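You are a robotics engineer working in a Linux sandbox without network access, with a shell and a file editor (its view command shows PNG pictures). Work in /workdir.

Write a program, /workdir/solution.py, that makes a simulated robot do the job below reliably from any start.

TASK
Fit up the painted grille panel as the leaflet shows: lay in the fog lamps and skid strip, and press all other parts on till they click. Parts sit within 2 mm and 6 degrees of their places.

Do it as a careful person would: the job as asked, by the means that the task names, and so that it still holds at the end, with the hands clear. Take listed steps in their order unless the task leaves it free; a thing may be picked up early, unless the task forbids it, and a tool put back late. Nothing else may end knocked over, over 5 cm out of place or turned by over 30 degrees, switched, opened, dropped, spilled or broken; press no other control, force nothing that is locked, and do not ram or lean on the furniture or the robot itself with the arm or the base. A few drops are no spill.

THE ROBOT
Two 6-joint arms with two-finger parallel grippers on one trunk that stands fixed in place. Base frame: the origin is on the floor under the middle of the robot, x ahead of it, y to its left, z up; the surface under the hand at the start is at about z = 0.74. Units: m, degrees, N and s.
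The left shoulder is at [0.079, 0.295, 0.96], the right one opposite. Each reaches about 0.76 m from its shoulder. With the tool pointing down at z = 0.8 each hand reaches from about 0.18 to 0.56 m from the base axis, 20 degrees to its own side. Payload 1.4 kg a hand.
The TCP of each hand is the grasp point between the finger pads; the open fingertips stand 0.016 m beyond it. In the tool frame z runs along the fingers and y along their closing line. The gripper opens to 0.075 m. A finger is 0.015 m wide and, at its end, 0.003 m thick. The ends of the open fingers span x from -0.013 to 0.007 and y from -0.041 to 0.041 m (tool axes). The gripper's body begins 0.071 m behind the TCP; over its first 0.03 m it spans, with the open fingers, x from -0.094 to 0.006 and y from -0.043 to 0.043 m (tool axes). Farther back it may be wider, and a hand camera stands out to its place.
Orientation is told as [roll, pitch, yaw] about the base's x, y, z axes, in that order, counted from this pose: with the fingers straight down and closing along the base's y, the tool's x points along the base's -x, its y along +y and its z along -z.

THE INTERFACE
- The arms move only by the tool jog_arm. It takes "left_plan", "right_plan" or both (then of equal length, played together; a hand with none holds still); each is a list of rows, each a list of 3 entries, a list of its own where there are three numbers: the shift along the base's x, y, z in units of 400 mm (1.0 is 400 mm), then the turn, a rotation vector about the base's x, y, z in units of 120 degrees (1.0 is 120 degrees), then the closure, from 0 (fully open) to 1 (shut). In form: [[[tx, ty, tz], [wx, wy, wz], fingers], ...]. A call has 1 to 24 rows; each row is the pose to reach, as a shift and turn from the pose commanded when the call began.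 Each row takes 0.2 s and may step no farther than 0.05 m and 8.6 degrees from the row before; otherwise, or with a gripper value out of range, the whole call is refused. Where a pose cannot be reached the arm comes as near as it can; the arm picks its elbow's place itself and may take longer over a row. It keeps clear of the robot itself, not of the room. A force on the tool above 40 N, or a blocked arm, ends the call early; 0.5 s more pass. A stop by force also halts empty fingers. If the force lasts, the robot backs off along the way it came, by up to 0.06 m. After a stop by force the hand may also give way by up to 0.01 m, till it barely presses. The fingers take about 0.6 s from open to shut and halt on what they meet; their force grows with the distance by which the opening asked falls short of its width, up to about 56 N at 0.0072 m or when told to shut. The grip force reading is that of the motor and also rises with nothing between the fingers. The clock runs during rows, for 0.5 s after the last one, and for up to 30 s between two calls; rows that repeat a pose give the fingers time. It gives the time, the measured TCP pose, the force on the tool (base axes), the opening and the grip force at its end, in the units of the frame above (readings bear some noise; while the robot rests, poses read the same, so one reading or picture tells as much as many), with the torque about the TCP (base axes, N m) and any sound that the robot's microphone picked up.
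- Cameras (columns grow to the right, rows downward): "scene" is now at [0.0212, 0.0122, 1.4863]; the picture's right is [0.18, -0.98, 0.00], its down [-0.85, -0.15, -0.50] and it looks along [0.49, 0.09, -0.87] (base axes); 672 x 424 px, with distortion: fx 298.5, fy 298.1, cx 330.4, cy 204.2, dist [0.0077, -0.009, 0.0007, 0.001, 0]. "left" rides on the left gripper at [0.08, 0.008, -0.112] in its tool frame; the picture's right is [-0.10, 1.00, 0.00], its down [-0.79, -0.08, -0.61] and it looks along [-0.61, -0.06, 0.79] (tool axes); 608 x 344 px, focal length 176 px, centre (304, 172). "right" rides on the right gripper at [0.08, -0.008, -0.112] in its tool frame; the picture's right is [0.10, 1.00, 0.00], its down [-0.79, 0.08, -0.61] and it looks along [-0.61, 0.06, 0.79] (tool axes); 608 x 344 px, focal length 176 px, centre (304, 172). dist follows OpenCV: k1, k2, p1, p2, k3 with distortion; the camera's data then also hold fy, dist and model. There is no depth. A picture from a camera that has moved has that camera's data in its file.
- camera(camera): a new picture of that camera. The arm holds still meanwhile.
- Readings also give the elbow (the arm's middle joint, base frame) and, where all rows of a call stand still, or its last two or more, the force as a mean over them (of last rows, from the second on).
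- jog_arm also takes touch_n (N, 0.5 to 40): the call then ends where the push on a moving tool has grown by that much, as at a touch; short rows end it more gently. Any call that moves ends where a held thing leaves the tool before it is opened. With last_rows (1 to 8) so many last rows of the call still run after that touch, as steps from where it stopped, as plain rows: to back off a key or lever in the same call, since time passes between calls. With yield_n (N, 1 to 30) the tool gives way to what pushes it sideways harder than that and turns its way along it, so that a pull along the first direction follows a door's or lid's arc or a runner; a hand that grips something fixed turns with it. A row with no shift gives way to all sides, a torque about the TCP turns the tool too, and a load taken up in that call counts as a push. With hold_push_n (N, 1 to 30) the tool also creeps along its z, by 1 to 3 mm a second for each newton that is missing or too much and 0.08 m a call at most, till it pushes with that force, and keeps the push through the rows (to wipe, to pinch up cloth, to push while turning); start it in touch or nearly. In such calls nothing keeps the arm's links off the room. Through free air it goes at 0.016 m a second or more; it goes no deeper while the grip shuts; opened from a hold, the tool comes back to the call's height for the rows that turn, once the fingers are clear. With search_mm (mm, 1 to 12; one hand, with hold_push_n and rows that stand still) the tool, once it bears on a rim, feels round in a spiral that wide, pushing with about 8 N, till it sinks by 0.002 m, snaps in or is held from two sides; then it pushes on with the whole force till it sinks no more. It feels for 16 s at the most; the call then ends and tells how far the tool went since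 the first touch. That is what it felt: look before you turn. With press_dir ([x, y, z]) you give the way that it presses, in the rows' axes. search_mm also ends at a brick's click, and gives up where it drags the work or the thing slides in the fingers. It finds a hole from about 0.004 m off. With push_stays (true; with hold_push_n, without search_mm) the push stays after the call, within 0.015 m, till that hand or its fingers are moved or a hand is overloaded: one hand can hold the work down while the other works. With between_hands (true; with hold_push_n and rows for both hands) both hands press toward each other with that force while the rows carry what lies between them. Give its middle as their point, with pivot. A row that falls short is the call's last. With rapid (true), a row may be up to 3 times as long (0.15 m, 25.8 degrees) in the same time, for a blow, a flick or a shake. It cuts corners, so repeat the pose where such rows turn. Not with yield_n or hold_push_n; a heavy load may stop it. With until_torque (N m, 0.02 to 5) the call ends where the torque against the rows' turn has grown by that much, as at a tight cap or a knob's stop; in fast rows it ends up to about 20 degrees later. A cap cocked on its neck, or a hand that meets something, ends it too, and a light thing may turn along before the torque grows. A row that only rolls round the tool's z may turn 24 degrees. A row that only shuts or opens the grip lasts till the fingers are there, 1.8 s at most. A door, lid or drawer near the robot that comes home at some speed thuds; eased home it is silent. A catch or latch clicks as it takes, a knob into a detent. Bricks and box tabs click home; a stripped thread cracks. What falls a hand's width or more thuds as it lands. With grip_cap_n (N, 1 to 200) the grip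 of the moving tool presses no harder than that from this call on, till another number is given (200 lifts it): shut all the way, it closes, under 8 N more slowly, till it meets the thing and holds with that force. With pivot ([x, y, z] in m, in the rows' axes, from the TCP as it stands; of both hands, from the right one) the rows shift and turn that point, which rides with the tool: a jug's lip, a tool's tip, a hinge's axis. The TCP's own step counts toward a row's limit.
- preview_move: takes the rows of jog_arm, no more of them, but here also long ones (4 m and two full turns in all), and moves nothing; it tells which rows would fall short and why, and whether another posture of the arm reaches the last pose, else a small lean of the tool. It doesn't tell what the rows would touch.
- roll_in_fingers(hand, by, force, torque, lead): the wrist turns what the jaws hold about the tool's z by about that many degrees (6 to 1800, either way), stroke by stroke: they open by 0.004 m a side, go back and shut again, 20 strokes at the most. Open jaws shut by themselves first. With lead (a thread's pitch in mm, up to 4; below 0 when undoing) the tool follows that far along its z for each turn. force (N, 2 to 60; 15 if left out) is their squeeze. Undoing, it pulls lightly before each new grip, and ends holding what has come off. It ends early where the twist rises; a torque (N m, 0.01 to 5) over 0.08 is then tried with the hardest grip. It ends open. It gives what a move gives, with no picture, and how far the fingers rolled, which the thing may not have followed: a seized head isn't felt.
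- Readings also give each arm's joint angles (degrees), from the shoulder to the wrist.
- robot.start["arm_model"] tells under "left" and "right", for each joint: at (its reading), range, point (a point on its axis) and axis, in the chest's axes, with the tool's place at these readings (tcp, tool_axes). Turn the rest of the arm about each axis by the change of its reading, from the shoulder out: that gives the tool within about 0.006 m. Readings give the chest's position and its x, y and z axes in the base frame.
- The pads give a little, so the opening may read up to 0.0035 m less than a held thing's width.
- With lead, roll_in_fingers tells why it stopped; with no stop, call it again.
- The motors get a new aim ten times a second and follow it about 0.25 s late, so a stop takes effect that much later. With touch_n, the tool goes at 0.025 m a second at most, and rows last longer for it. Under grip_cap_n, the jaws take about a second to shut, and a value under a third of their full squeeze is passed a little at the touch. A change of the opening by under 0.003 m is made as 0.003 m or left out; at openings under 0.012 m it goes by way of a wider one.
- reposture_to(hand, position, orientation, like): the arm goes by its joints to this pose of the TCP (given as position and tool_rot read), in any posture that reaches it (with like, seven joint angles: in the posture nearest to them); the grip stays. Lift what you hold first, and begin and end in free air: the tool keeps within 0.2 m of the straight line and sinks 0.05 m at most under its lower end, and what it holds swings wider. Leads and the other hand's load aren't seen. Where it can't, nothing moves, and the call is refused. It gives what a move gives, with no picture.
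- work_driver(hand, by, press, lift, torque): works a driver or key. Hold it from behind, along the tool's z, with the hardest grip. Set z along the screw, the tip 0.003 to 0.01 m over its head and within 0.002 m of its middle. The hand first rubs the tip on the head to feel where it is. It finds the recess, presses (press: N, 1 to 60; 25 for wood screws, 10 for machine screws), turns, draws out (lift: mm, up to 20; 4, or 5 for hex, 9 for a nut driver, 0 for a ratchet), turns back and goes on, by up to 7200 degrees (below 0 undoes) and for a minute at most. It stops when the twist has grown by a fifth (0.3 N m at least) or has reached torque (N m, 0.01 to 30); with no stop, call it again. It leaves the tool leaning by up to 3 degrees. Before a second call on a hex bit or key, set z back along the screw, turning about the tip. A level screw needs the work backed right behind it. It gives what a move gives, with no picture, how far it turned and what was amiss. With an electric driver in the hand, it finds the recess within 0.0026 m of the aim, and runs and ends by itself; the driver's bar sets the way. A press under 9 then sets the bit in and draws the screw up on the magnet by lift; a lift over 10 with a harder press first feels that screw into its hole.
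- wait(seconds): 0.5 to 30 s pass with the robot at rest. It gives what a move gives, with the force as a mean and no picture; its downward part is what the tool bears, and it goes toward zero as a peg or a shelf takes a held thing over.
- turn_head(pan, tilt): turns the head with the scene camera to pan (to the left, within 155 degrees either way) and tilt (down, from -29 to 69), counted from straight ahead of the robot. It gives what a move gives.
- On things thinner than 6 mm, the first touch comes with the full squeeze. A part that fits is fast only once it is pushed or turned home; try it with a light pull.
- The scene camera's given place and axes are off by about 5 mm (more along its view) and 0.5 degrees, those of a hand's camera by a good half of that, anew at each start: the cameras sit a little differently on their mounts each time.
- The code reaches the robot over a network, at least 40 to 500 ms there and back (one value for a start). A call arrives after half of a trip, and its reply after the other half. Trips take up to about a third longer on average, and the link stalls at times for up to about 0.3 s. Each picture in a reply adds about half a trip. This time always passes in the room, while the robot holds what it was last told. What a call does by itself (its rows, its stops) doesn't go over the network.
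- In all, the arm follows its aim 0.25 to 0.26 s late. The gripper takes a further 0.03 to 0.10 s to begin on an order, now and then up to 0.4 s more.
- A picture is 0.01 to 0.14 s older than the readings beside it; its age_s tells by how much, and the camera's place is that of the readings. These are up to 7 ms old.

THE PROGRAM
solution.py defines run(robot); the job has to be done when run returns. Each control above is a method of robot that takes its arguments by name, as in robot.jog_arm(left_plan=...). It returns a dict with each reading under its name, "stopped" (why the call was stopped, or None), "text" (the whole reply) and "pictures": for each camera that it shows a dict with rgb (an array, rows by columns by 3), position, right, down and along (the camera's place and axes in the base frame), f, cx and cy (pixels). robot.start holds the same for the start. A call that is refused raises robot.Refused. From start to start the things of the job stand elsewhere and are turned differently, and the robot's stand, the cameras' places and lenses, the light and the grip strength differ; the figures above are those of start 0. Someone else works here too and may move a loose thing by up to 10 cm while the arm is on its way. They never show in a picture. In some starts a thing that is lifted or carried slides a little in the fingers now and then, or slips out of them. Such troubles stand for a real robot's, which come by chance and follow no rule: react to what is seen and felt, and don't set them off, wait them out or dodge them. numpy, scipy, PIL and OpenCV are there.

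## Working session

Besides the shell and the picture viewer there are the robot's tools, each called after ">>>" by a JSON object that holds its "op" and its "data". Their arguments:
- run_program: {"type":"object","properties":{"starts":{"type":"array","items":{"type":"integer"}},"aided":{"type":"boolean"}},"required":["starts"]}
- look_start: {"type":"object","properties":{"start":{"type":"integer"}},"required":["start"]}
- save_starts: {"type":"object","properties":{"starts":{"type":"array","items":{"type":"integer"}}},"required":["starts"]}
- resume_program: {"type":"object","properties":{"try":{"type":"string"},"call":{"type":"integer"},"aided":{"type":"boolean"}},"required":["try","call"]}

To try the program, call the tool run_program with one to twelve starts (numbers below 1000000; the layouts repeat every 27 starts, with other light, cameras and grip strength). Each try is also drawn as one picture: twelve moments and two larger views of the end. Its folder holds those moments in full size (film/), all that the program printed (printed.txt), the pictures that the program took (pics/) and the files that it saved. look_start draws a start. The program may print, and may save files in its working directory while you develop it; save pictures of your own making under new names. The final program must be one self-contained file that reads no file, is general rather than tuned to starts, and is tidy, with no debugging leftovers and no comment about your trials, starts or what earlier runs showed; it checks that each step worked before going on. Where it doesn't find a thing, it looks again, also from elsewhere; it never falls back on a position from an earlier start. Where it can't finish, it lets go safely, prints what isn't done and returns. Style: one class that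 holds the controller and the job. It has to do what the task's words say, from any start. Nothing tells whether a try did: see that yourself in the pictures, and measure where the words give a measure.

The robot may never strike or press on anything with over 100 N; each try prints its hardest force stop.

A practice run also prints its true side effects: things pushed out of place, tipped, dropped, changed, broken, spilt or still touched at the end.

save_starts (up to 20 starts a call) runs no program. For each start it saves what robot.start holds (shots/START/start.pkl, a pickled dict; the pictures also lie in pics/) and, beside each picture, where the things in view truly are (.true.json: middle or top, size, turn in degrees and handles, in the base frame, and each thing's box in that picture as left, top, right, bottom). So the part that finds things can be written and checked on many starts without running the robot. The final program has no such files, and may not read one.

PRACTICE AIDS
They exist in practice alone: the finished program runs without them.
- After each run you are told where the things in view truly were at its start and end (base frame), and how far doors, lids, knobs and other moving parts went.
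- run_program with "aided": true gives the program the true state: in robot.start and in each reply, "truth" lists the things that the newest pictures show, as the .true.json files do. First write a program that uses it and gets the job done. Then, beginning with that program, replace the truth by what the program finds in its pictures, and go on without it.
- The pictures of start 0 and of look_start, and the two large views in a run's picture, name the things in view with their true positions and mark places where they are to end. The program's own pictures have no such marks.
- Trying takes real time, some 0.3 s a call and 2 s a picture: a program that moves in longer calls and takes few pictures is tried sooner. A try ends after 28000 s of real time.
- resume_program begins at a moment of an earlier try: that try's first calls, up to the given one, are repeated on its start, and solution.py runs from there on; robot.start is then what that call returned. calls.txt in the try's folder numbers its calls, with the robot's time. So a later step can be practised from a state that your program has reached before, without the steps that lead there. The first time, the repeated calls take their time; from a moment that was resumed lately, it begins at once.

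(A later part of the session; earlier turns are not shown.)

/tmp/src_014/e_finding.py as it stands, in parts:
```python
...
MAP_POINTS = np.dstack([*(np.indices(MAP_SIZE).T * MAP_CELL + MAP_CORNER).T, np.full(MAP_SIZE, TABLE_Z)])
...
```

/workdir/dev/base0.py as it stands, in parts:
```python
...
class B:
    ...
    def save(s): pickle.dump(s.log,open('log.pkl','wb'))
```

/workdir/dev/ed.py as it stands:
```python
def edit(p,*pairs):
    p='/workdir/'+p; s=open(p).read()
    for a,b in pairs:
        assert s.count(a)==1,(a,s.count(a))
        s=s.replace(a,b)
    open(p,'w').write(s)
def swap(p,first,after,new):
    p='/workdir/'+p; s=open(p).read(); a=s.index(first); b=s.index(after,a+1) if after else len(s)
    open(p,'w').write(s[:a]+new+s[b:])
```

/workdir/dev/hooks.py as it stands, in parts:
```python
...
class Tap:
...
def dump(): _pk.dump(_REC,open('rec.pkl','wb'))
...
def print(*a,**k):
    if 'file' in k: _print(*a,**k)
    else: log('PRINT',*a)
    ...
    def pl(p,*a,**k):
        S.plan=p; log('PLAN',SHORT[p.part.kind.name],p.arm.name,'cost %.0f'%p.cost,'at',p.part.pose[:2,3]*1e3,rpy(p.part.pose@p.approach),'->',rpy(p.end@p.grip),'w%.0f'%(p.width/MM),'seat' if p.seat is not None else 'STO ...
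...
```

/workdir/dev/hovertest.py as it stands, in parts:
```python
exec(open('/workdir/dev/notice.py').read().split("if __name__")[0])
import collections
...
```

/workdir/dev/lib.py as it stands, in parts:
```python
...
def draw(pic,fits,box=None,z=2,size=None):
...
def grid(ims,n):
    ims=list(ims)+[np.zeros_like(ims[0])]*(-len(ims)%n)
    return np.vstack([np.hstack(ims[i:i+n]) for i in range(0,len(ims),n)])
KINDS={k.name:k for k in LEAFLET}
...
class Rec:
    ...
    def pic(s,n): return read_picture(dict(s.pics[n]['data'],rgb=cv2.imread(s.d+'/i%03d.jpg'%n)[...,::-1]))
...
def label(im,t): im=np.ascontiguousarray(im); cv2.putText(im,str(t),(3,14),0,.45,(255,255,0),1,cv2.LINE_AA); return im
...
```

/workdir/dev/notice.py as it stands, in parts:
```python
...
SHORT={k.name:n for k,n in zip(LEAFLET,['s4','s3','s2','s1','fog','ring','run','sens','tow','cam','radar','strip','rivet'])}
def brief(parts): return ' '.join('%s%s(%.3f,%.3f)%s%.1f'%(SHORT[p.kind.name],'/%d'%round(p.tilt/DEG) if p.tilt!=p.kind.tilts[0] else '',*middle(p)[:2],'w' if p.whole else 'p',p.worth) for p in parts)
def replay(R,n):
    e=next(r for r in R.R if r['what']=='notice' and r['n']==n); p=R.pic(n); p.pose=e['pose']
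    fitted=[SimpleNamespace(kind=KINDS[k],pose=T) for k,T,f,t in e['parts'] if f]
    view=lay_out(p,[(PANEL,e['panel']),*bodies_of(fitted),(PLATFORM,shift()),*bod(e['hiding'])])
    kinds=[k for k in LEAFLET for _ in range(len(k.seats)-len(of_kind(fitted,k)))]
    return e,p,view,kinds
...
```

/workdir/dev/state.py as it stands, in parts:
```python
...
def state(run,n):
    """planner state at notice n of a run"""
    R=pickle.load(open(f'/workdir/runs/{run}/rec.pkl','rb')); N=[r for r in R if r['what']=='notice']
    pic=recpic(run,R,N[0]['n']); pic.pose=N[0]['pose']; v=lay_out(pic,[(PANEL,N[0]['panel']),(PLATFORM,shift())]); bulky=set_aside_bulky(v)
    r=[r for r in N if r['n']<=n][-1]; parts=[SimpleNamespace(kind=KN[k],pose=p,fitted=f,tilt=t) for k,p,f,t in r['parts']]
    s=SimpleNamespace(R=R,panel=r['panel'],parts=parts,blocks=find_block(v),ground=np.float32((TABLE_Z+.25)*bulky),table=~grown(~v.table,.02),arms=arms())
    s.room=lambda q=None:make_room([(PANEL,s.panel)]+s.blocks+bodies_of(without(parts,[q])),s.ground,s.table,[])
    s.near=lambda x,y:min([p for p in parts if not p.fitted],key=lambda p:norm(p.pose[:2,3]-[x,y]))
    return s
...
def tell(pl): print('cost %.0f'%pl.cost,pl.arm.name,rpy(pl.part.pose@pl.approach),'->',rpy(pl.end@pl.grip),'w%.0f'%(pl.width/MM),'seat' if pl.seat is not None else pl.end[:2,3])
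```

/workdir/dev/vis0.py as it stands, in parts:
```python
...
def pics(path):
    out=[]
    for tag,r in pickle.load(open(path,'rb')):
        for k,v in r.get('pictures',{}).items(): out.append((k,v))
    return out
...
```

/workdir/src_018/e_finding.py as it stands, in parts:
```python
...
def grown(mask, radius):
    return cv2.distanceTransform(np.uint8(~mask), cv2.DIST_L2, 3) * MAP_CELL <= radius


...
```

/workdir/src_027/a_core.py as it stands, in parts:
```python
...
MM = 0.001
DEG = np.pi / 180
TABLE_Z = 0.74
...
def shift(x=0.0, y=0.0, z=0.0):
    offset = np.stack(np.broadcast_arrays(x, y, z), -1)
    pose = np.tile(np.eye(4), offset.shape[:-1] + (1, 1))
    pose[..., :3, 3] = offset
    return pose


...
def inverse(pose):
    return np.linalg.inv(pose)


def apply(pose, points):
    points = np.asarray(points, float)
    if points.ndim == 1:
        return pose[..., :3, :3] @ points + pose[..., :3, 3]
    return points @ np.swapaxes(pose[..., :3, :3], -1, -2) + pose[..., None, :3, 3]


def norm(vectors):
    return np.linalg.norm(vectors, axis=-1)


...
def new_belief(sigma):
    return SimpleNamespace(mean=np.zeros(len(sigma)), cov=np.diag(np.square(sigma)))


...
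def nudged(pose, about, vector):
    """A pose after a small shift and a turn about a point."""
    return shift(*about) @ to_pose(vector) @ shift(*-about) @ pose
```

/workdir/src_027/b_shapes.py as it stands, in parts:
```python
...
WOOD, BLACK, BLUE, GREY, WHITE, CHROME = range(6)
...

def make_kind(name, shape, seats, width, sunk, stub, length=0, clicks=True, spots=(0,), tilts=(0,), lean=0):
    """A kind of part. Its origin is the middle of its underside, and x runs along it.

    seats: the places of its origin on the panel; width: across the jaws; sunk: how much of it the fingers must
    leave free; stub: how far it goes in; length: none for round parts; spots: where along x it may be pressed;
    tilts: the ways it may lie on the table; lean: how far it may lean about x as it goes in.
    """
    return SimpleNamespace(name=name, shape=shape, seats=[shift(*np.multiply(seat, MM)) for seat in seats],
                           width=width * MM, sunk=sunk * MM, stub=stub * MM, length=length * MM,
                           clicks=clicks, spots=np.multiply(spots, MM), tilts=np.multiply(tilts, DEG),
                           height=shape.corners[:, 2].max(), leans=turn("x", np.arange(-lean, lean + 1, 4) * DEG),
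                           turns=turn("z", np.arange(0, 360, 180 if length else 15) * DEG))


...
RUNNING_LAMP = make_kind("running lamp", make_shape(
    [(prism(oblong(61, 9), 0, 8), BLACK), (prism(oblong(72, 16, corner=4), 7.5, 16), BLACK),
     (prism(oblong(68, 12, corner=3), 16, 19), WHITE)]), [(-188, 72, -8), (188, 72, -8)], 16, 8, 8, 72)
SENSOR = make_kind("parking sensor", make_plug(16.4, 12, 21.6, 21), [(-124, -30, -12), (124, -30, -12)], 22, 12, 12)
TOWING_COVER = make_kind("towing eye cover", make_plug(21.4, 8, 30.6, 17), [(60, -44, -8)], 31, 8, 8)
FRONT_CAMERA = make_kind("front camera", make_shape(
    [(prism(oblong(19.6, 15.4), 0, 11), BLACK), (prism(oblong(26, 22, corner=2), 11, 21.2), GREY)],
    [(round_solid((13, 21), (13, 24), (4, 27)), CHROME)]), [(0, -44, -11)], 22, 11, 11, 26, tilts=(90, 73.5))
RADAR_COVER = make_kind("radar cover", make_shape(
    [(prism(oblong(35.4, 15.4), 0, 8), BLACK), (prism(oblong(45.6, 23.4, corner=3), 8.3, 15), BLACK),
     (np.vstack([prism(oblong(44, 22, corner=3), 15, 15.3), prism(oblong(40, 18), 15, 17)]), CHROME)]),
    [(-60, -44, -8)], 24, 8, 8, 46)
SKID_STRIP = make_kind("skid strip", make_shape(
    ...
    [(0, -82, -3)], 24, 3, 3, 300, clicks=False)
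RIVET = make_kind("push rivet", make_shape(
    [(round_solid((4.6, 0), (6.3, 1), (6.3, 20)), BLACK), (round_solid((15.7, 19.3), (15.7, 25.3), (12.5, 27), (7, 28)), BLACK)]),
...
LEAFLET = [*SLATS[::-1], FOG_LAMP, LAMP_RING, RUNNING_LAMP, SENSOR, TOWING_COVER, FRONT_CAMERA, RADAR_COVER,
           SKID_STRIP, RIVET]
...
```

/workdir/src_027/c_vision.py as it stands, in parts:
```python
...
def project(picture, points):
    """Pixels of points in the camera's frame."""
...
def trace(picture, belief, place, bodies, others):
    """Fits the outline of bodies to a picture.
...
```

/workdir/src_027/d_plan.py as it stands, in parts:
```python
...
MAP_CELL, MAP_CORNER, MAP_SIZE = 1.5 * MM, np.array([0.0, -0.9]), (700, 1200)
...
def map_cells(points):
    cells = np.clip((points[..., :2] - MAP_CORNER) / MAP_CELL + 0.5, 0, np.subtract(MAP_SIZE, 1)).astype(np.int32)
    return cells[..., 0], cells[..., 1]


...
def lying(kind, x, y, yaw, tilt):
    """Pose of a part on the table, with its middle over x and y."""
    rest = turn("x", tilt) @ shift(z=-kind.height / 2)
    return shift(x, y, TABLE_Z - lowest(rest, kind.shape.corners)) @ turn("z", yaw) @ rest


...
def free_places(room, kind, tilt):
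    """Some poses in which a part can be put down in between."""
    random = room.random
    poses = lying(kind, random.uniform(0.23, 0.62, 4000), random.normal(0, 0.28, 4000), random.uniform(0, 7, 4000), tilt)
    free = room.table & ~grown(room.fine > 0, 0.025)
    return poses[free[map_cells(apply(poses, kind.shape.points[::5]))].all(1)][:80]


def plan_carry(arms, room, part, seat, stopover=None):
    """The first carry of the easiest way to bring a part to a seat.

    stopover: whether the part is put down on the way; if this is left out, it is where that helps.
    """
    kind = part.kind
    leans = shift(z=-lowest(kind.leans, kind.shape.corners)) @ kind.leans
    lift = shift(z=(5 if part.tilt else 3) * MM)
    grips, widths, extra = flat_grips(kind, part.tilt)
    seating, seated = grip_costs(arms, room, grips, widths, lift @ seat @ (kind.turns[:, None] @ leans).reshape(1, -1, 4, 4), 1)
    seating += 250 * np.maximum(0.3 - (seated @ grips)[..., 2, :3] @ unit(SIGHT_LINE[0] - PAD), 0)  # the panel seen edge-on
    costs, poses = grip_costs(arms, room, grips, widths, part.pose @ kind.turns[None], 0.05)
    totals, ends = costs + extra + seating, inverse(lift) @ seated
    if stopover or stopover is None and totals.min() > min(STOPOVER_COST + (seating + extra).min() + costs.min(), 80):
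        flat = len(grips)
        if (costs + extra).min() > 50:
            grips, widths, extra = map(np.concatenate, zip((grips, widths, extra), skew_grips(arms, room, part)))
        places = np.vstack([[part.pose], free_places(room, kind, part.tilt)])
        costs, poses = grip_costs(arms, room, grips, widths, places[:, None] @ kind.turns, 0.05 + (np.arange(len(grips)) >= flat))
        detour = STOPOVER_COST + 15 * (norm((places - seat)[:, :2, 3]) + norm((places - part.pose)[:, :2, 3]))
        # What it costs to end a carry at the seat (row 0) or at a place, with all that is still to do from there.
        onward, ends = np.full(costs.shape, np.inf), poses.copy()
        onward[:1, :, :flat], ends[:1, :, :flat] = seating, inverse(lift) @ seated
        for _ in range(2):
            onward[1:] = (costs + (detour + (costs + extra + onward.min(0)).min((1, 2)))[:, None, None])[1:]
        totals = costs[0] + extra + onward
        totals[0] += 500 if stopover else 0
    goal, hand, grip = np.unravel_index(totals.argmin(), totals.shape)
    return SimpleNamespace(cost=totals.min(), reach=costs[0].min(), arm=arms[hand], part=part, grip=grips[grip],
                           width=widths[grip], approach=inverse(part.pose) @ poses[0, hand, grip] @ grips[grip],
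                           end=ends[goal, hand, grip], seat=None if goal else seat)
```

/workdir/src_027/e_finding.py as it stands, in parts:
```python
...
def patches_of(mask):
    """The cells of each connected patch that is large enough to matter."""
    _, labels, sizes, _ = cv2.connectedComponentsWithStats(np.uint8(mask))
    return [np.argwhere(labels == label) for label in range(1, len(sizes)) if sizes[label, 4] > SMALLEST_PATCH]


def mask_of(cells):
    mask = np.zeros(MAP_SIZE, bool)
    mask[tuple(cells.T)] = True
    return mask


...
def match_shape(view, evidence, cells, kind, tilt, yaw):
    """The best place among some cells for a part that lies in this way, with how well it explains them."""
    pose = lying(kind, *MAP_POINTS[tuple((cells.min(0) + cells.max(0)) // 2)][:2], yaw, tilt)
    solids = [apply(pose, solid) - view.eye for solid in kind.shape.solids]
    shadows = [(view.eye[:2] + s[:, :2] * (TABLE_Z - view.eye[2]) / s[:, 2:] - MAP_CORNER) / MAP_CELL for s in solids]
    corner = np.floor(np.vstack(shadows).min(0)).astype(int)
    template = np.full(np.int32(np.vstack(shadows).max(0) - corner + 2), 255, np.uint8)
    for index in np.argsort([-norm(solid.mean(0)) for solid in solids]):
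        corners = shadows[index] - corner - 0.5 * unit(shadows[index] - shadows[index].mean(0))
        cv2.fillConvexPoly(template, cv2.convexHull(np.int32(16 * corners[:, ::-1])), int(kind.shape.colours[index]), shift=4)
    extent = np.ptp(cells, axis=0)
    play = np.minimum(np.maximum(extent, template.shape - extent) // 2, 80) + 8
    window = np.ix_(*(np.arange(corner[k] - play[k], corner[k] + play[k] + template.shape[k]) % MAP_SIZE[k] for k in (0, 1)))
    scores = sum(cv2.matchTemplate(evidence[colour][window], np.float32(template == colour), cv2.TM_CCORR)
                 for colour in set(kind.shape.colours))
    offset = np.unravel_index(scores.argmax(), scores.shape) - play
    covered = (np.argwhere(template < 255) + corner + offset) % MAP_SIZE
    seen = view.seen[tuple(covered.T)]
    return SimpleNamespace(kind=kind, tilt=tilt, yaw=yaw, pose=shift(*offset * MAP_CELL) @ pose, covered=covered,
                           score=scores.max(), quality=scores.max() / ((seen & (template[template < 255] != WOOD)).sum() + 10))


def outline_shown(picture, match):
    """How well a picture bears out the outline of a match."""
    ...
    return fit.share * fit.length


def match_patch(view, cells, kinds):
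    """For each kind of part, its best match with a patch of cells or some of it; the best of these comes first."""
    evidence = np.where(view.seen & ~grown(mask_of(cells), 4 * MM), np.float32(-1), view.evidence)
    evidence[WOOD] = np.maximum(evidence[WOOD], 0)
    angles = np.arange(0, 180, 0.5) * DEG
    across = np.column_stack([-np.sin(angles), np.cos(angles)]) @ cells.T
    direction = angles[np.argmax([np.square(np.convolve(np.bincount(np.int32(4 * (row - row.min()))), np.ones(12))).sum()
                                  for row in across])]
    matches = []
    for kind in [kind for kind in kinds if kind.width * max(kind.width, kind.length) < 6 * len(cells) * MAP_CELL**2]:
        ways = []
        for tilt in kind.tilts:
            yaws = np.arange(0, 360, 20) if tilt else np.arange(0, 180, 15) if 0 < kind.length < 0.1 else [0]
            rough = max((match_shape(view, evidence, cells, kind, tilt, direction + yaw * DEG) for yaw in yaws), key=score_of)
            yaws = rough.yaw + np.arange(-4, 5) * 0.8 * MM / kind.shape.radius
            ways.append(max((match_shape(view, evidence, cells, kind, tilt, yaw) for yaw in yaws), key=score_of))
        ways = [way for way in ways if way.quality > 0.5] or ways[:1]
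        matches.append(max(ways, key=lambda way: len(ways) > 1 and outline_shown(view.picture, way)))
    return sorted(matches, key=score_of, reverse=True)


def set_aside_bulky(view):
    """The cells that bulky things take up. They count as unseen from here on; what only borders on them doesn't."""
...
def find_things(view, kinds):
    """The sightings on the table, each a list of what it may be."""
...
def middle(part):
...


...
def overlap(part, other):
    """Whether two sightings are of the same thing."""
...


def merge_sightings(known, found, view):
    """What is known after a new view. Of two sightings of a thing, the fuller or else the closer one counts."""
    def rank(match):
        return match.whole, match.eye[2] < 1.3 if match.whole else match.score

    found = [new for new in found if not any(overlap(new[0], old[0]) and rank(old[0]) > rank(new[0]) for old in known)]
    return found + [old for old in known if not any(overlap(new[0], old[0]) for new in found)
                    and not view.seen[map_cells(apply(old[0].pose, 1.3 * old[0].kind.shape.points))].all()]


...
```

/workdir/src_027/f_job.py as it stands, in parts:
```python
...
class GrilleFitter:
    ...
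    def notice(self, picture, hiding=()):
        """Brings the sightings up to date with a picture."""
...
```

```bash
cd /workdir && cat > /tmp/e.py <<'E'
exec(open('/workdir/dev/ed.py').read())
edit('src/b_shapes.py',
('spots=(0,), tilts=(0,), lean=0):','spots=(0,), tilts=(0,), falls=(), lean=0):'),
('''    tilts: the ways it may lie on the table; lean: how far it may lean about x as it goes in.
''','''    tilts: the ways it lies on the table, turned about x; falls: the same once it has been knocked over;
    lean: how far it may lean about x as it goes in.
'''),
('''                           clicks=clicks, spots=np.multiply(spots, MM), tilts=np.multiply(tilts, DEG),
                           height=shape.corners[:, 2].max(), leans''','''                           clicks=clicks, spots=np.multiply(spots, MM), height=shape.corners[:, 2].max(),
                           tilts=np.multiply(tilts, DEG), falls=np.multiply(falls, DEG),
                           leans'''),
('16, 8, 8, 72)','16, 8, 8, 72, falls=(78,))'),
('22, 12, 12)','22, 12, 12,\n                   falls=(77,))'),
('31, 8, 8)','31, 8, 8, falls=(62,))'),
('''CHROME)]), [(0, -44, -11)], 22, 11, 11, 26, tilts=(90, 73.5))''','''CHROME)]),
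    [(0, -44, -11)], 22, 11, 11, 26, tilts=(90, 73.5), falls=(0, 158))'''),
('24, 8, 8, 46)','24, 8, 8, 46, falls=(70,))'),
)
edit('src/e_finding.py',
('''        for tilt in kind.tilts:
''','''        for tilt in [*kind.tilts, *kind.falls]:
'''),
('''        ways = [way for way in ways if way.quality > 0.5] or ways[:1]
        matches.append(max(ways, key=lambda way: len(ways) > 1 and outline_shown(view.picture, way)))
''','''        usual = [way for way in ways if way.quality > 0.5 and not way.fallen] or ways[:1]
        usual = max(usual, key=lambda way: len(usual) > 1 and outline_shown(view.picture, way))
        matches.append(max([usual, *ways[len(kind.tilts):]], key=score_of))
'''),
('''    seen = view.seen[tuple(covered.T)]
    return SimpleNamespace(kind=kind, tilt=tilt, yaw=yaw, pose=shift(*offset * MAP_CELL) @ pose, covered=covered,
                           score=scores.max(), quality=scores.max() / ((seen & (template[template < 255] != WOOD)).sum() + 10))
''','''    telling, fallen = view.seen[tuple(covered.T)] & (template[template < 255] != WOOD), tilt in kind.falls
    return SimpleNamespace(kind=kind, tilt=tilt, yaw=yaw, fallen=fallen, pose=shift(*offset * MAP_CELL) @ pose,
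                           covered=covered, score=scores.max() * (1 - 0.15 * fallen), quality=scores.max() / (telling.sum() + 10))
'''),
('''    found = [new for new in found if not any(overlap(new[0], old[0]) and rank(old[0]) > rank(new[0]) for old in known)]
    return found + [old for old in known if not any(overlap(new[0], old[0]) for new in found)
                    and not view.seen[map_cells(apply(old[0].pose, 1.3 * old[0].kind.shape.points))].all()]
''','''    def gone(match):
        on_it, round_it = (map_cells(apply(match.pose, scale * match.kind.shape.points)) for scale in (1, 1.3))
        return view.seen[round_it].all() and view.present[on_it].mean() < 0.4 and not any(overlap(new[0], match) for new in found)

    better = [new for new in found if not any(overlap(new[0], old[0]) and rank(old[0]) > rank(new[0]) for old in known)]
    return better + [old for old in known if not gone(old[0]) and not any(overlap(new[0], old[0]) for new in better)]
'''))
E
python3 /tmp/e.py; cat dev/lib.py | head -30; cat dev/notice.py | head -40
```

```text
"""dev: load the src pieces into one namespace, with a tap on trace()"""
import glob,pickle,json,time,sys,os
_src=''.join(open(f).read() for f in sorted(glob.glob('/workdir/src/[a-y]_*.py')))
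_src=_src.replace("    fit.share = fit.length /","    fit.dbg=(edges,targets,weight,misfit(state),project(picture, apply(place(state), edges.points)))\n    fit.share = fit.length /")
open('/tmp/_all.py','w').write(_src)
exec(compile(_src,'/tmp/_all.py','exec'))
np.set_printoptions(precision=2,suppress=True,linewidth=200)
def save(n,im): cv2.imwrite('/workdir/v/'+n+'.png',np.clip(im,0,255).astype(np.uint8)[...,::-1] if im.ndim==3 else im)
def toolread(r,h):
    T=shift(*r[h+'_position']); T[:3,:3]=Rotation.from_euler('xyz',r[h+'_tool_rot'],degrees=True).as_matrix(); return T@FINGERS_DOWN
def oldlog(st):
    D=f'/workdir/runs/006_start{st}'; L=pickle.load(open(D+'/log.pkl','rb'))
    for i,(t,r) in enumerate(L):
        if t.startswith('cam'): yield t,(lambda r=r:read_picture(list(pickle.load(open(D+'/'+r['pictures'],'rb')).values())[0])),L[i-1][1]
def start(st): return pickle.load(open(f'/workdir/shots/{st}/start.pkl','rb'))
def truth(st): return json.load(open(f'/workdir/shots/{st}/pics/000_scene.true.json'))['things']
def draw(pic,fits,box=None,z=2,size=None):
    if box is None: box=(0,0,pic.rgb.shape[1],pic.rgb.shape[0])
    x0,y0,x1,y1=[int(v) for v in box]
    if size: z=size/(x1-x0)
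    M=np.array([[z,0,(0.5-x0)*z-.5],[0,z,(0.5-y0)*z-.5]])
    im=cv2.warpAffine(pic.rgb,M,(int(round((x1-x0)*z)),int(round((y1-y0)*z))),flags=cv2.INTER_CUBIC).clip(0,255).astype(np.uint8)
    for f in fits:
        if not hasattr(f,'dbg'): continue
        e,t,w,r,px=f.dbg
        for p,ww,rr,w0 in zip(px,w,r,e.weight):
            q=M@[*p,1]; cv2.circle(im,(int(q[0]*16),int(q[1]*16)),12,(0,255,0) if abs(rr)<1 and ww>.3*w0 else (255,0,0),-1,cv2.LINE_AA,4)
    return im
def grid(ims,n):
    ims=list(ims)+[np.zeros_like(ims[0])]*(-len(ims)%n)
exec(open('/workdir/dev/lib.py').read())
SHORT={k.name:n for k,n in zip(LEAFLET,['s4','s3','s2','s1','fog','ring','run','sens','tow','cam','radar','strip','rivet'])}
def brief(parts): return ' '.join('%s%s(%.3f,%.3f)%s%.1f'%(SHORT[p.kind.name],'/%d'%round(p.tilt/DEG) if p.tilt!=p.kind.tilts[0] else '',*middle(p)[:2],'w' if p.whole else 'p',p.worth) for p in parts)
def replay(R,n):
    e=next(r for r in R.R if r['what']=='notice' and r['n']==n); p=R.pic(n); p.pose=e['pose']
    fitted=[SimpleNamespace(kind=KINDS[k],pose=T) for k,T,f,t in e['parts'] if f]
    view=lay_out(p,[(PANEL,e['panel']),*bodies_of(fitted),(PLATFORM,shift()),*bod(e['hiding'])])
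    kinds=[k for k in LEAFLET for _ in range(len(k.seats)-len(of_kind(fitted,k)))]
    return e,p,view,kinds
def topim(p,view,found=(),bulky=None,box=(100,700,200,1000)):
    im=sample(p.rgb,project(p,apply(inverse(p.pose),MAP_POINTS))); im[~view.seen]*=.45
    if bulky is not None: im[bulky&grown(~bulky,.002)]=(255,0,0)
    im=im.clip(0,255).astype(np.uint8)
    for m in found:
        k=hull_of([m[0].covered]); im[grown(k,.002)&~k]=(0,255,0)
    return im[box[0]:box[1],box[2]:box[3]][::-1,::-1]
if __name__=='__main__':
    ims=[]
    for a in sys.argv[1:]:
        r,ns=a.split(':'); R=Rec(r)
        for n in map(int,ns.split(',')):
            e,p,view,kinds=replay(R,n); bulky=set_aside_bulky(view); found=find_things(view,[k for k in LEAFLET if any(k is x for x in kinds)])
            print(r,n,brief([m[0] for m in found])); ims.append(label(topim(p,view,found,bulky),'%s #%d'%(r[9:],n)))
    z=float(os.environ.get('Z',.8)); save('a',cv2.resize(grid(ims,int(os.environ.get('C',2))),None,fx=z,fy=z,interpolation=cv2.INTER_AREA))
```

```bash
cd /workdir && cat > dev/fallen.py <<'E'
__name__='x'; exec(open('/workdir/dev/notice.py').read())
usual={'front camera':(90,73,74),'push rivet':(75,0)}
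for a in sys.argv[1:]:
    r,*ns=a.split(':'); R=Rec(r); N=[e['n'] for e in R.R if e['what']=='notice']; cnt=0; t0=time.time()
    if ns: lo,hi=map(int,ns[0].split('-')); N=[n for n in N if lo<=n<=hi]
    for n in N:
        e,p,view,kinds=replay(R,n); bulky=set_aside_bulky(view); found=find_things(view,[k for k in LEAFLET if any(k is x for x in kinds)])
        T=[t for t in R.pics[n]['truth'] if t['name'] in KINDS]; cnt+=len(found)
        F=[t for t in T if t['centre'][2]<.7585 and min(abs(t['tilt']-u) for u in usual.get(t['name'],(0,)))>25]
        for m in found:
            near=[t for t in T if norm(middle(m[0])[:2]-t['centre'][:2])<.02]
            if m[0].fallen or any(t in F for t in near):
                print(r[4:],n,R.pics[n]['cam'],brief(m[:2]),'yaw %d'%(m[0].yaw/DEG%360),'q%.2f'%m[0].quality,'| T',[(SHORT[t['name']],t['tilt'],t['yaw']%360) for t in near],flush=True)
        for t in F:
            if view.seen[map_cells(np.array(t['centre']))] and not any(norm(middle(m[0])[:2]-t['centre'][:2])<.02 for m in found): print(r[4:],n,'MISS',SHORT[t['name']])
    print(r,len(N),'views',cnt,'sightings %.0fs'%(time.time()-t0),flush=True)
E
export OMP_NUM_THREADS=1; (timeout 550 python3 dev/fallen.py 027_start201:1-135 027_start200:1-290 > /tmp/f1.txt 2>&1 &) ; timeout 550 python3 dev/fallen.py 022_start144:46-70 022_start90:46-60 022_start111:39-70 020_start70:136-150 020_start63:17-60 > /tmp/f2.txt 2>&1; cat /tmp/f1.txt /tmp/f2.txt | cut -c1-170
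```

```text
start201 32 left cam/158(0.175,0.107)p-0.0 sens/77(0.175,0.113)p-2.4 yaw 269 q0.38 | T []
start201 36 left radar/70(0.396,0.420)p0.7 fog(0.390,0.408)p0.1 yaw 324 q0.57 | T [('ring', 0, 113.0)]
start201 49 right radar/70(0.750,-0.341)p-0.1 tow(0.746,-0.336)p-0.4 yaw 269 q0.45 | T []
start201 49 right sens(0.555,-0.230)w0.2 tow/62(0.555,-0.227)w-0.4 yaw 74 q0.46 | T [('sens', 77, 323.0)]
start201 76 left radar/70(0.667,0.209)w-0.3 cam/0(0.657,0.218)w-0.5 yaw 232 q0.62 | T []
start201 92 left radar/70(0.660,0.210)w-0.1 cam(0.658,0.214)w-0.2 yaw 235 q0.55 | T []
start201 110 left run/78(0.317,0.361)p0.9 radar(0.320,0.354)p0.7 yaw 296 q0.61 | T [('run', 90, 116.0)]
start201 111 left run/78(0.320,0.363)w1.2 radar(0.326,0.356)w0.2 yaw 297 q0.78 | T [('run', 90, 116.0)]
start201 120 scene sens/77(0.552,-0.234)w1.1 tow/62(0.551,-0.232)w0.8 yaw 132 q0.62 | T [('sens', 77, 323.0)]
start201 120 scene run/78(0.317,0.360)w0.9 radar(0.317,0.354)w0.6 yaw 295 q0.48 | T [('run', 90, 116.0)]
start201 124 right sens/77(0.552,-0.235)w1.1 tow/62(0.552,-0.234)w0.0 yaw 151 q0.66 | T [('sens', 77, 323.0)]
start201 125 left radar/70(0.664,0.164)w-0.4 cam(0.661,0.171)w-0.7 yaw 243 q0.72 | T []
start201 126 left run/78(0.318,0.361)w1.1 radar(0.318,0.363)w0.3 yaw 296 q0.83 | T [('run', 90, 116.0)]
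start201 127 right sens(0.553,-0.234)w1.3 tow/62(0.550,-0.239)w1.0 yaw 56 q0.80 | T [('sens', 77, 323.0)]
022_start144 3 views 19 sightings 6s
022_start90 3 views 10 sightings 4s
start111 40 left radar/70(0.549,0.399)p0.6 ring(0.528,0.400)p0.5 yaw 281 q0.57 | T []
start111 44 right radar/70(0.806,-0.203)p0.2 cam/74(0.807,-0.209)p-0.1 yaw 273 q0.54 | T []
start111 52 right sens(0.675,-0.239)w1.0 tow/62(0.672,-0.237)w-0.4 yaw 48 q0.76 | T [('sens', 77, 170.0)]
start111 56 left radar(0.642,0.301)w0.7 run/78(0.650,0.292)w0.6 yaw 89 q0.55 | T [('run', 67, 87.0)]
start111 60 left radar(0.641,0.309)w0.8 run/78(0.650,0.294)w0.6 yaw 86 q0.49 | T [('run', 67, 87.0)]
022_start111 7 views 50 sightings 18s
start70 138 right run/78(0.298,-0.087)p0.6 radar(0.292,-0.088)p0.2 yaw 292 q0.74 | T [('run', 67, 111.0)]
start70 139 scene run/78(0.298,-0.087)p0.7 radar(0.294,-0.088)p-0.0 yaw 291 q0.81 | T [('run', 67, 111.0)]
start70 141 left run/78(0.298,-0.087)p0.8 radar/70(0.294,-0.077)p0.3 yaw 291 q0.81 | T [('run', 67, 111.0)]
start70 144 right radar(0.304,-0.097)p0.4 cam/0(0.312,-0.102)p-0.3 yaw 108 q0.54 | T [('run', 67, 111.0)]
start70 146 right radar(0.306,-0.100)p0.5 cam(0.303,-0.090)p-0.6 yaw 113 q0.57 | T [('run', 67, 111.0)]
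start70 147 right run/78(0.652,-0.291)p0.5 cam/74(0.651,-0.352)p0.2 yaw 265 q0.76 | T []
start70 148 right run/78(0.298,-0.087)p0.7 radar(0.289,-0.075)p0.3 yaw 289 q0.79 | T [('run', 67, 111.0)]
start70 150 left cam/158(0.704,0.046)p0.1 sens/77(0.702,0.045)p-1.3 yaw 116 q0.45 | T []
start70 150 left cam/158(0.673,0.017)p0.1 sens/77(0.675,0.020)p-1.7 yaw 325 q0.40 | T []
020_start70 13 views 65 sightings 18s
020_start63 6 views 41 sightings 13s
```

```bash
cd /workdir && cat > dev/crop.py <<'E'
__name__='x'; exec(open('/workdir/dev/notice.py').read())
ims=[]
for a in sys.argv[1:]:
    r,ns,xy=a.split(':'); R=Rec(r); c=np.array([*map(float,xy.split(',')),.748])
    for n in map(int,ns.split(',')):
        e=next(r for r in R.R if r['what']=='notice' and r['n']==n); p=R.pic(n); p.pose=e['pose']
        q=apply(inverse(p.pose),c); u,v=project(p,q); h=float(os.environ.get('H',.03))/q[2]*np.mean(p.focal)
        ims.append(label(draw(p,[],(u-h,v-h,int(u-h)+int(2*h),int(v-h)+int(2*h)),size=200),'%s #%d'%(r[9:],n)))
save('a',grid(ims,5))
E
OMP_NUM_THREADS=1 H=.04 python3 dev/crop.py 027_start201:49,120,124,127:.553,-.233 022_start111:52:.675,-.239 022_start111:56,60:.645,.296 020_start70:144,146:.3,-.087 027_start201:111:.32,.363
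```

```text
(no output)
```

View /workdir/v/a.png

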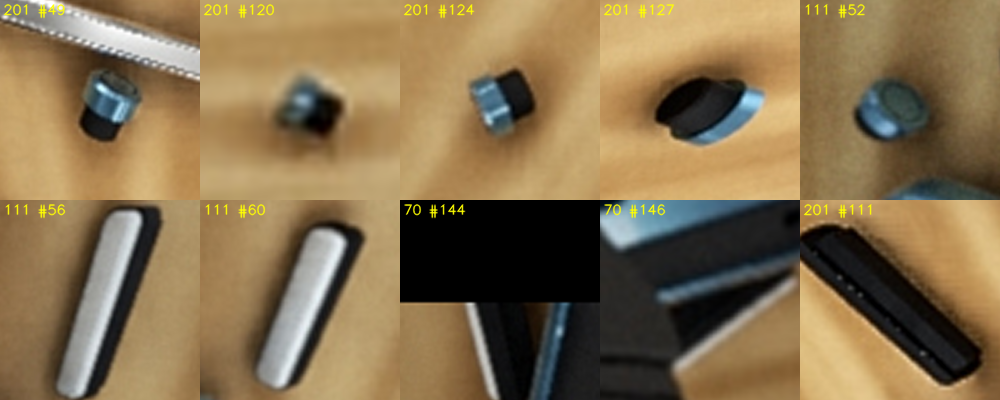

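```bash
cd /workdir && cat > /tmp/e.py <<'E'
exec(open('/workdir/dev/ed.py').read())
edit('src/e_finding.py',
('''    solids = [apply(pose, solid) - view.eye for solid in kind.shape.solids]
''','''    solids, fallen = [apply(pose, solid) - view.eye for solid in kind.shape.solids], tilt in kind.falls
    colours = np.where(fallen & (kind.shape.colours == WOOD), BLUE, kind.shape.colours)
'''),
('int(kind.shape.colours[index]), shift=4)','int(colours[index]), shift=4)'),
('''    scores = sum(cv2.matchTemplate(evidence[colour][window], np.float32(template == colour), cv2.TM_CCORR)
                 for colour in set(kind.shape.colours))''','''    scores = sum(cv2.matchTemplate(evidence[colour][window], np.float32(template == colour), cv2.TM_CCORR) for colour in set(colours))'''),
('''    telling, fallen = view.seen[tuple(covered.T)] & (template[template < 255] != WOOD), tilt in kind.falls
''','''    telling = view.seen[tuple(covered.T)] & (template[template < 255] != WOOD)
'''))
E
python3 /tmp/e.py; cat > dev/fallen2.py <<'E'
__name__='x'; exec(open('/workdir/dev/notice.py').read())
usual={'front camera':(90,73,74),'push rivet':(75,0)}; out=[]
for a in sys.argv[2:]:
    r,*ns=a.split(':'); R=Rec(r); N=[e['n'] for e in R.R if e['what']=='notice']
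    if ns: lo,hi=map(int,ns[0].split('-')); N=[n for n in N if lo<=n<=hi]
    for n in N:
        e,p,view,kinds=replay(R,n); set_aside_bulky(view); P=patches_of(view.present)
        for t in R.pics[n]['truth']:
            kind=KINDS.get(t['name'])
            if not kind or not len(kind.falls) or t['centre'][2]>.7585: continue
            c=np.array(t['centre']); c=view.eye+(c-view.eye)*(TABLE_Z-view.eye[2])/(c[2]-view.eye[2])
            cells=[q for q in P if norm(MAP_POINTS[tuple(q.T)]-c).min()<.008]
            if not cells or not view.seen[grown(mask_of(cells[0]),.004)].all(): continue
            cells=cells[0]; evidence=np.where(view.seen&~grown(mask_of(cells),4*MM),np.float32(-1),view.evidence); evidence[WOOD]=np.maximum(evidence[WOOD],0); ways=[]
            for tilt in [*kind.tilts,*kind.falls]:
                yaws=np.arange(0,360,10) if tilt else np.arange(0,180,10) if kind.length else [0]
                rough=max((match_shape(view,evidence,cells,kind,tilt,y*DEG) for y in yaws),key=score_of)
                w=max((match_shape(view,evidence,cells,kind,tilt,y) for y in rough.yaw+np.arange(-4,5)*.8*MM/kind.shape.radius),key=score_of)
                fit=trace(p,new_belief([2*MM,2*MM,MM,0,0,6*DEG]),lambda s:inverse(p.pose)@nudged(w.pose,middle(w),s),[(kind.shape,shift())],[])
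                ways.append((round(tilt/DEG),w.fallen,w.score/(1-.15*w.fallen),w.quality,fit.share,fit.length,w.yaw/DEG))
            out.append((r,n,R.pics[n]['cam'],SHORT[kind.name],t['tilt'],t['yaw'],ways))
pickle.dump(out,open(sys.argv[1],'wb'))
E
export OMP_NUM_THREADS=1; (timeout 550 python3 dev/fallen2.py /tmp/fa.pkl 027_start201 027_start200 027_start191 027_start194 027_start195 > /tmp/f1.txt 2>&1 &) ; timeout 550 python3 dev/fallen2.py /tmp/fb.pkl 022_start144 022_start90 022_start111 022_start138 022_start92 022_start117 022_start103 020_start70 020_start63 020_start57 027_start210 > /tmp/f2.txt 2>&1; cat /tmp/f1.txt /tmp/f2.txt | cut -c1-170; ls /tmp/f?.pkl
```

```text

start200 32 scene cam/0(0.701,0.092)w1.1 radar(0.707,0.092)w0.2 yaw 135 q0.60 | T [('cam', 0, 139.0)]
start200 37 left radar/70(0.275,-0.279)p0.8 run/78(0.260,-0.284)p0.3 yaw 359 q0.77 | T [('radar', 0, 190.0)]
start200 39 left radar(0.701,0.089)w1.1 cam/0(0.698,0.092)w0.8 yaw 133 q0.50 | T [('cam', 0, 139.0)]
start200 41 left cam/0(0.698,0.091)w1.0 radar(0.701,0.088)w0.6 yaw 139 q0.59 | T [('cam', 0, 139.0)]
start200 43 scene cam/0(0.699,0.090)w1.1 radar(0.707,0.089)w-0.3 yaw 135 q0.57 | T [('cam', 0, 139.0)]
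start200 47 left cam/0(0.698,0.091)w1.1 radar(0.702,0.088)w0.5 yaw 137 q0.62 | T [('cam', 0, 139.0)]
start200 54 scene cam/0(0.699,0.091)w1.1 radar(0.707,0.091)w0.2 yaw 137 q0.59 | T [('cam', 0, 139.0)]
start200 62 right cam/0(0.698,0.090)w1.2 radar(0.704,0.096)w0.0 yaw 135 q0.72 | T [('cam', 0, 139.0)]
start200 63 left cam/0(0.698,0.091)w1.1 radar(0.702,0.088)w0.2 yaw 135 q0.65 | T [('cam', 0, 139.0)]
start200 66 right cam/0(0.436,-0.102)w0.8 tow(0.438,-0.099)w0.8 yaw 189 q0.56 | T [('tow', 0, 216.0)]
start200 67 right cam/0(0.352,0.219)p0.4 tow/62(0.358,0.222)p-0.6 yaw 91 q0.40 | T []
start200 75 right cam/0(0.792,-0.327)p-0.2 radar/70(0.798,-0.323)p-1.0 yaw 26 q0.36 | T []
start200 77 left cam/0(0.698,0.093)w1.1 radar(0.702,0.089)w0.6 yaw 139 q0.60 | T [('cam', 0, 139.0)]
start200 79 left radar/70(0.369,0.651)p0.7 rivet(0.360,0.660)p0.5 yaw 316 q0.74 | T [('ring', 0, 243.0)]
start200 81 left cam/0(0.699,0.091)w1.1 radar(0.702,0.093)w0.8 yaw 135 q0.63 | T [('cam', 0, 139.0)]
start200 82 left cam/0(0.698,0.091)w1.1 radar(0.702,0.090)w-0.0 yaw 320 q0.66 | T [('cam', 0, 139.0)]
start200 87 left cam/0(0.698,0.091)w1.1 radar(0.702,0.090)w0.1 yaw 135 q0.64 | T [('cam', 0, 139.0)]
start200 88 left cam/0(0.698,0.092)w1.0 radar(0.702,0.089)w0.1 yaw 135 q0.63 | T [('cam', 0, 139.0)]
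start200 90 scene cam/0(0.699,0.092)w1.1 radar(0.705,0.089)w-0.0 yaw 316 q0.60 | T [('cam', 0, 139.0)]
start200 91 left cam/0(0.698,0.091)w1.1 radar(0.701,0.088)w0.7 yaw 134 q0.64 | T [('cam', 0, 139.0)]
/tmp/fa.pkl
/tmp/fb.pkl
```

```bash
cd /workdir && cat > /tmp/t.py <<'E'
import pickle,numpy as np
O=pickle.load(open('/tmp/fa.pkl','rb'))+pickle.load(open('/tmp/fb.pkl','rb'))
np.set_printoptions(precision=2,suppress=True,linewidth=200)
for k in ('sens','run','tow','radar','cam'):
  for cam in (0,1):
    for fal in (0,1):
        L=[o for o in O if o[3]==k and (o[2]!='scene')==cam and (abs(o[4]-(82 if k=='cam' else 0))>25)==fal]
        if not L: continue
        rs=[];ro=[]
        for o in L:
            u=max([w for w in o[6] if not w[1]],key=lambda w:w[2]); f=max([w for w in o[6] if w[1]],key=lambda w:w[2])
            rs.append(f[2]/max(u[2],1)); ro.append(f[4]-max(w[4] for w in o[6] if not w[1]))
        print(k,'hand' if cam else 'head','FALLEN' if fal else 'usual ',len(L),'score',np.percentile(rs,[0,5,25,50,75,95,100]),'dshare',np.percentile(ro,[0,5,25,50,75,95,100]))
E
python3 /tmp/t.py
```

```text
sens head usual  60 score [0.44 0.5  0.58 0.63 0.66 0.77 0.87] dshare [-0.37 -0.34 -0.27 -0.21 -0.16 -0.1   0.  ]
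sens head FALLEN 6 score [1.25 1.26 1.31 1.42 1.53 1.57 1.58] dshare [-0.03 -0.03 -0.01  0.07  0.15  0.22  0.24]
sens hand usual  119 score [0.31 0.41 0.55 0.64 0.68 0.73 0.83] dshare [-0.77 -0.67 -0.56 -0.4  -0.27 -0.12  0.15]
sens hand FALLEN 14 score [0.78 0.8  1.11 1.5  1.73 2.15 2.17] dshare [-0.15 -0.01  0.09  0.24  0.42  0.47  0.51]
run head usual  65 score [-0.12 -0.05  0.01  0.22  0.26  0.32  0.35] dshare [-0.46 -0.35 -0.31 -0.28 -0.14 -0.05  0.02]
run head FALLEN 6 score [370.01 371.13 374.97 382.24 389.68 392.3  392.99] dshare [0.47 0.48 0.51 0.52 0.53 0.54 0.55]
run hand usual  101 score [-0.12 -0.06  0.04  0.1   0.16  0.28  0.38] dshare [-0.67 -0.6  -0.5  -0.43 -0.32 -0.19 -0.11]
run hand FALLEN 9 score [  1.34   1.57 152.57 568.58 674.5  824.09 867.33] dshare [0.04 0.05 0.28 0.35 0.48 0.66 0.73]
tow head usual  41 score [0.8  0.81 0.91 0.98 1.02 1.03 1.04] dshare [-0.16 -0.16 -0.05  0.07  0.11  0.16  0.24]
tow hand usual  54 score [0.73 0.81 0.88 0.94 0.97 1.01 1.07] dshare [-0.69 -0.46 -0.29  0.    0.18  0.3   0.33]
radar head usual  54 score [0.95 0.96 0.98 1.   1.   1.03 1.07] dshare [-0.38 -0.35 -0.26 -0.19 -0.11 -0.01  0.05]
radar head FALLEN 7 score [2.44 2.45 2.5  2.58 2.76 2.85 2.87] dshare [0.25 0.26 0.29 0.33 0.37 0.39 0.4 ]
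radar hand usual  66 score [0.55 0.83 0.95 0.97 1.   1.03 1.05] dshare [-0.64 -0.56 -0.44 -0.36 -0.29 -0.17 -0.09]
radar hand FALLEN 2 score [1.13 1.17 1.32 1.52 1.71 1.86 1.9 ] dshare [0.01 0.02 0.05 0.1  0.15 0.19 0.2 ]
cam head usual  47 score [0.5  0.54 0.61 0.66 0.75 0.89 0.97] dshare [-0.4  -0.29 -0.21 -0.17 -0.08 -0.    0.01]
cam head FALLEN 11 score [1.26 1.27 1.28 1.31 1.35 1.35 1.35] dshare [0.2  0.21 0.23 0.26 0.27 0.32 0.35]
cam hand usual  64 score [0.45 0.52 0.57 0.62 0.65 0.82 0.91] dshare [-0.56 -0.49 -0.38 -0.32 -0.24 -0.06  0.01]
cam hand FALLEN 24 score [1.3  1.37 1.59 1.71 1.83 1.86 1.9 ] dshare [0.4  0.41 0.47 0.57 0.6  0.69 0.7 ]
```

```bash
cd /workdir && cat > /tmp/e.py <<'E'
exec(open('/workdir/dev/ed.py').read())
edit('src/b_shapes.py',('31, 8, 8, falls=(62,))','31, 8, 8)'))
edit('src/e_finding.py',
('''    telling = view.seen[tuple(covered.T)] & (template[template < 255] != WOOD)
    return SimpleNamespace(kind=kind, tilt=tilt, yaw=yaw, fallen=fallen, pose=shift(*offset * MAP_CELL) @ pose,
                           covered=covered, score=scores.max() * (1 - 0.15 * fallen), quality=scores.max() / (telling.sum() + 10))
''','''    seen = view.seen[tuple(covered.T)]
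    return SimpleNamespace(kind=kind, tilt=tilt, yaw=yaw, fallen=fallen, pose=shift(*offset * MAP_CELL) @ pose, covered=covered,
                           score=scores.max() * (0.9 * seen.mean() if fallen else 1),
                           quality=scores.max() / ((seen & (template[template < 255] != WOOD)).sum() + 10))
'''))
edit('src/d_plan.py',
('''    stopover: whether the part is put down on the way; if this is left out, it is where that helps.
    """
    kind = part.kind
''','''    stopover: whether the part is put down on the way; if this is left out, it is where that helps.
    A part that has been knocked over is first put down the right way up.
    """
    kind, fallen = part.kind, bool(part.fallen and part.tilt)
    stopover = stopover or fallen or stopover
'''),
('''        places = np.vstack([[part.pose], free_places(room, kind, part.tilt)])
''','''        places = np.vstack([[part.pose], *(free_places(room, kind, tilt) for tilt in [part.tilt, *kind.tilts[:fallen]])])
'''),
('''(places - part.pose)[:, :2, 3]))
''','''(places - part.pose)[:, :2, 3]))
        detour += 100 * fallen * np.isclose(places[:, 2, 2], part.pose[2, 2])
'''))
E
python3 /tmp/e.py; sed -i 's/pose=p,fitted=f,tilt=t)/pose=p,fitted=f,tilt=t,fallen=t in KN[k].falls)/' dev/state.py; grep -n "def truth_parts" -A2 dev/lib.py
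```

```text
33:def truth_parts(T):
34-    out=[]
35-    for t in T:
```

```bash
cd /workdir && cat > /tmp/e.py <<'E'
exec(open('/workdir/dev/ed.py').read())
edit('src/d_plan.py',
('''    stopover = stopover or fallen or stopover
''',''),
('    if stopover or stopover is None and','    if fallen or stopover or stopover is None and'),
('500 if stopover else 0','500 if fallen or stopover else 0'))
E
python3 /tmp/e.py; sed -n 33,42p dev/lib.py; cat > /tmp/t.py <<'E'
exec(open('/workdir/dev/state.py').read())
s=state('027_start201',126)
for kind,x,y,tilt in ((RUNNING_LAMP,.318,.361,0),(SENSOR,.552,-.234,0),(RUNNING_LAMP,.65,.29,0),(SENSOR,.70,-.2,0),(RADAR_COVER,.6,.35,0),(FRONT_CAMERA,.55,.4,1)):
  s.parts[:]=[p for p in s.parts if p.fitted or norm(p.pose[:2,3]-[x,y])>.03]
  for yaw in (296,20,140,205):
    q=SimpleNamespace(kind=kind,tilt=kind.falls[tilt],fallen=True,pose=lying(kind,x,y,yaw*DEG,kind.falls[tilt]))
    t=time.time(); pl=plan_carry(s.arms,s.room(),q,s.panel@kind.seats[-1]); print(kind.name,x,yaw,'endtilt %d'%(np.arccos(min(pl.end[2,2],1))/DEG),'%.0fs'%(time.time()-t),end=' '); tell(pl)
E
OMP_NUM_THREADS=1 timeout 550 python3 /tmp/t.py
```

```text
def truth_parts(T):
    out=[]
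    for t in T:
        k=KINDS.get(t['name'])
        if k: out.append(SimpleNamespace(kind=k,tilt=k.tilts[0],pose=lying(k,*t['centre'][:2],t['yaw']*DEG,k.tilts[0]),seat=None))
    return out
def rpy(T): return Rotation.from_matrix((T@FINGERS_DOWN)[:3,:3]).as_euler('xyz',degrees=True).round().astype(int)
SHAPES={k.name:k.shape for k in LEAFLET+[BLOCK]}; SHAPES.update({'panel':PANEL,'palm':PALM,'f1':FINGERS[1],'f-1':FINGERS[-1]})
class Rec:
    def __init__(s,name):
running lamp 0.318 296 endtilt 78 0s cost 214 left [ 0 10 26] -> [  0  10 -89] w72 [0.35 0.45]
running lamp 0.318 20 endtilt 78 0s cost 212 left [  0  -6 -70] -> [ 0 -6 80] w72 [0.32 0.41]
running lamp 0.318 140 endtilt 0 0s cost 98 left [ 0 34 50] -> [  0 -44 -54] w72 [0.39 0.39]
running lamp 0.318 205 endtilt 0 0s cost 96 left [  0 -42 -65] -> [  0  36 126] w72 [0.39 0.39]
parking sensor 0.552 296 endtilt 0 2s cost 48 right [  0 -41  26] -> [   0   36 -116] w22 [ 0.57 -0.32]
parking sensor 0.552 20 endtilt 77 1s cost 155 right [  0  -5 110] -> [ 0 -5 44] w22 [ 0.53 -0.2 ]
parking sensor 0.552 140 endtilt 77 1s cost 163 right [  0 -23  50] -> [  0 -23  90] w22 [0.24 0.07]
parking sensor 0.552 205 endtilt 77 2s cost 156 right [  0  -9 -65] -> [ 0 -9 44] w22 [ 0.53 -0.2 ]
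running lamp 0.65 296 endtilt 78 1s cost 293 left [  5 -41 -68] -> [  5 -41  24] w21 [0.36 0.52]
running lamp 0.65 20 endtilt 78 1s cost 253 left [ -1 -29  23] -> [ -1 -29  31] w22 [0.36 0.52]
running lamp 0.65 140 endtilt 78 1s cost 256 left [  1 -35 -36] -> [  1 -35  32] w23 [0.49 0.43]
running lamp 0.65 205 endtilt 0 1s cost 120 left [  0 -50 -65] -> [ 0 28 89] w72 [0.44 0.38]
parking sensor 0.7 296 endtilt 0 3s cost 562 right [ 46 -38 -30] -> [ -11   17 -105] w30 [ 0.49 -0.2 ]
parking sensor 0.7 20 endtilt 77 2s cost 649 right [ 36  13 -81] -> [-5 -2 67] w30 [ 0.57 -0.44]
parking sensor 0.7 140 endtilt 77 2s cost 795 right [ 35  17 -83] -> [ 35  17 -52] w32 [ 0.4 -0.5]
parking sensor 0.7 205 endtilt 77 2s cost 653 right [ 36  16 -83] -> [-7  3 57] w31 [ 0.51 -0.21]
radar cover 0.6 296 endtilt 0 0s cost 46 left [  0 -34  26] -> [  0  36 107] w46 [0.58 0.28]
radar cover 0.6 20 endtilt 70 0s cost 158 left [  0  18 110] -> [  0  18 -47] w46 [0.48 0.48]
radar cover 0.6 140 endtilt 70 0s cost 150 left [  0 -22  50] -> [  0 -22  80] w46 [0.32 0.41]
radar cover 0.6 205 endtilt 0 0s cost 43 left [  0  34 115] -> [  0 -36 -73] w46 [0.58 0.28]
front camera 0.55 296 endtilt 90 0s cost 136 left [  0 -34  26] -> [  0  34 132] w26 [0.3 0.5]
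front camera 0.55 20 endtilt 90 0s cost 152 left [  0 -30 110] -> [  0  38 132] w26 [0.3 0.5]
front camera 0.55 140 endtilt 158 0s cost 271 left [  0 -10  50] -> [  0 -10 133] w26 [0.48 0.48]
front camera 0.55 205 endtilt 90 0s cost 136 left [  0 -34 -65] -> [  0  34 132] w26 [0.3 0.5]
```

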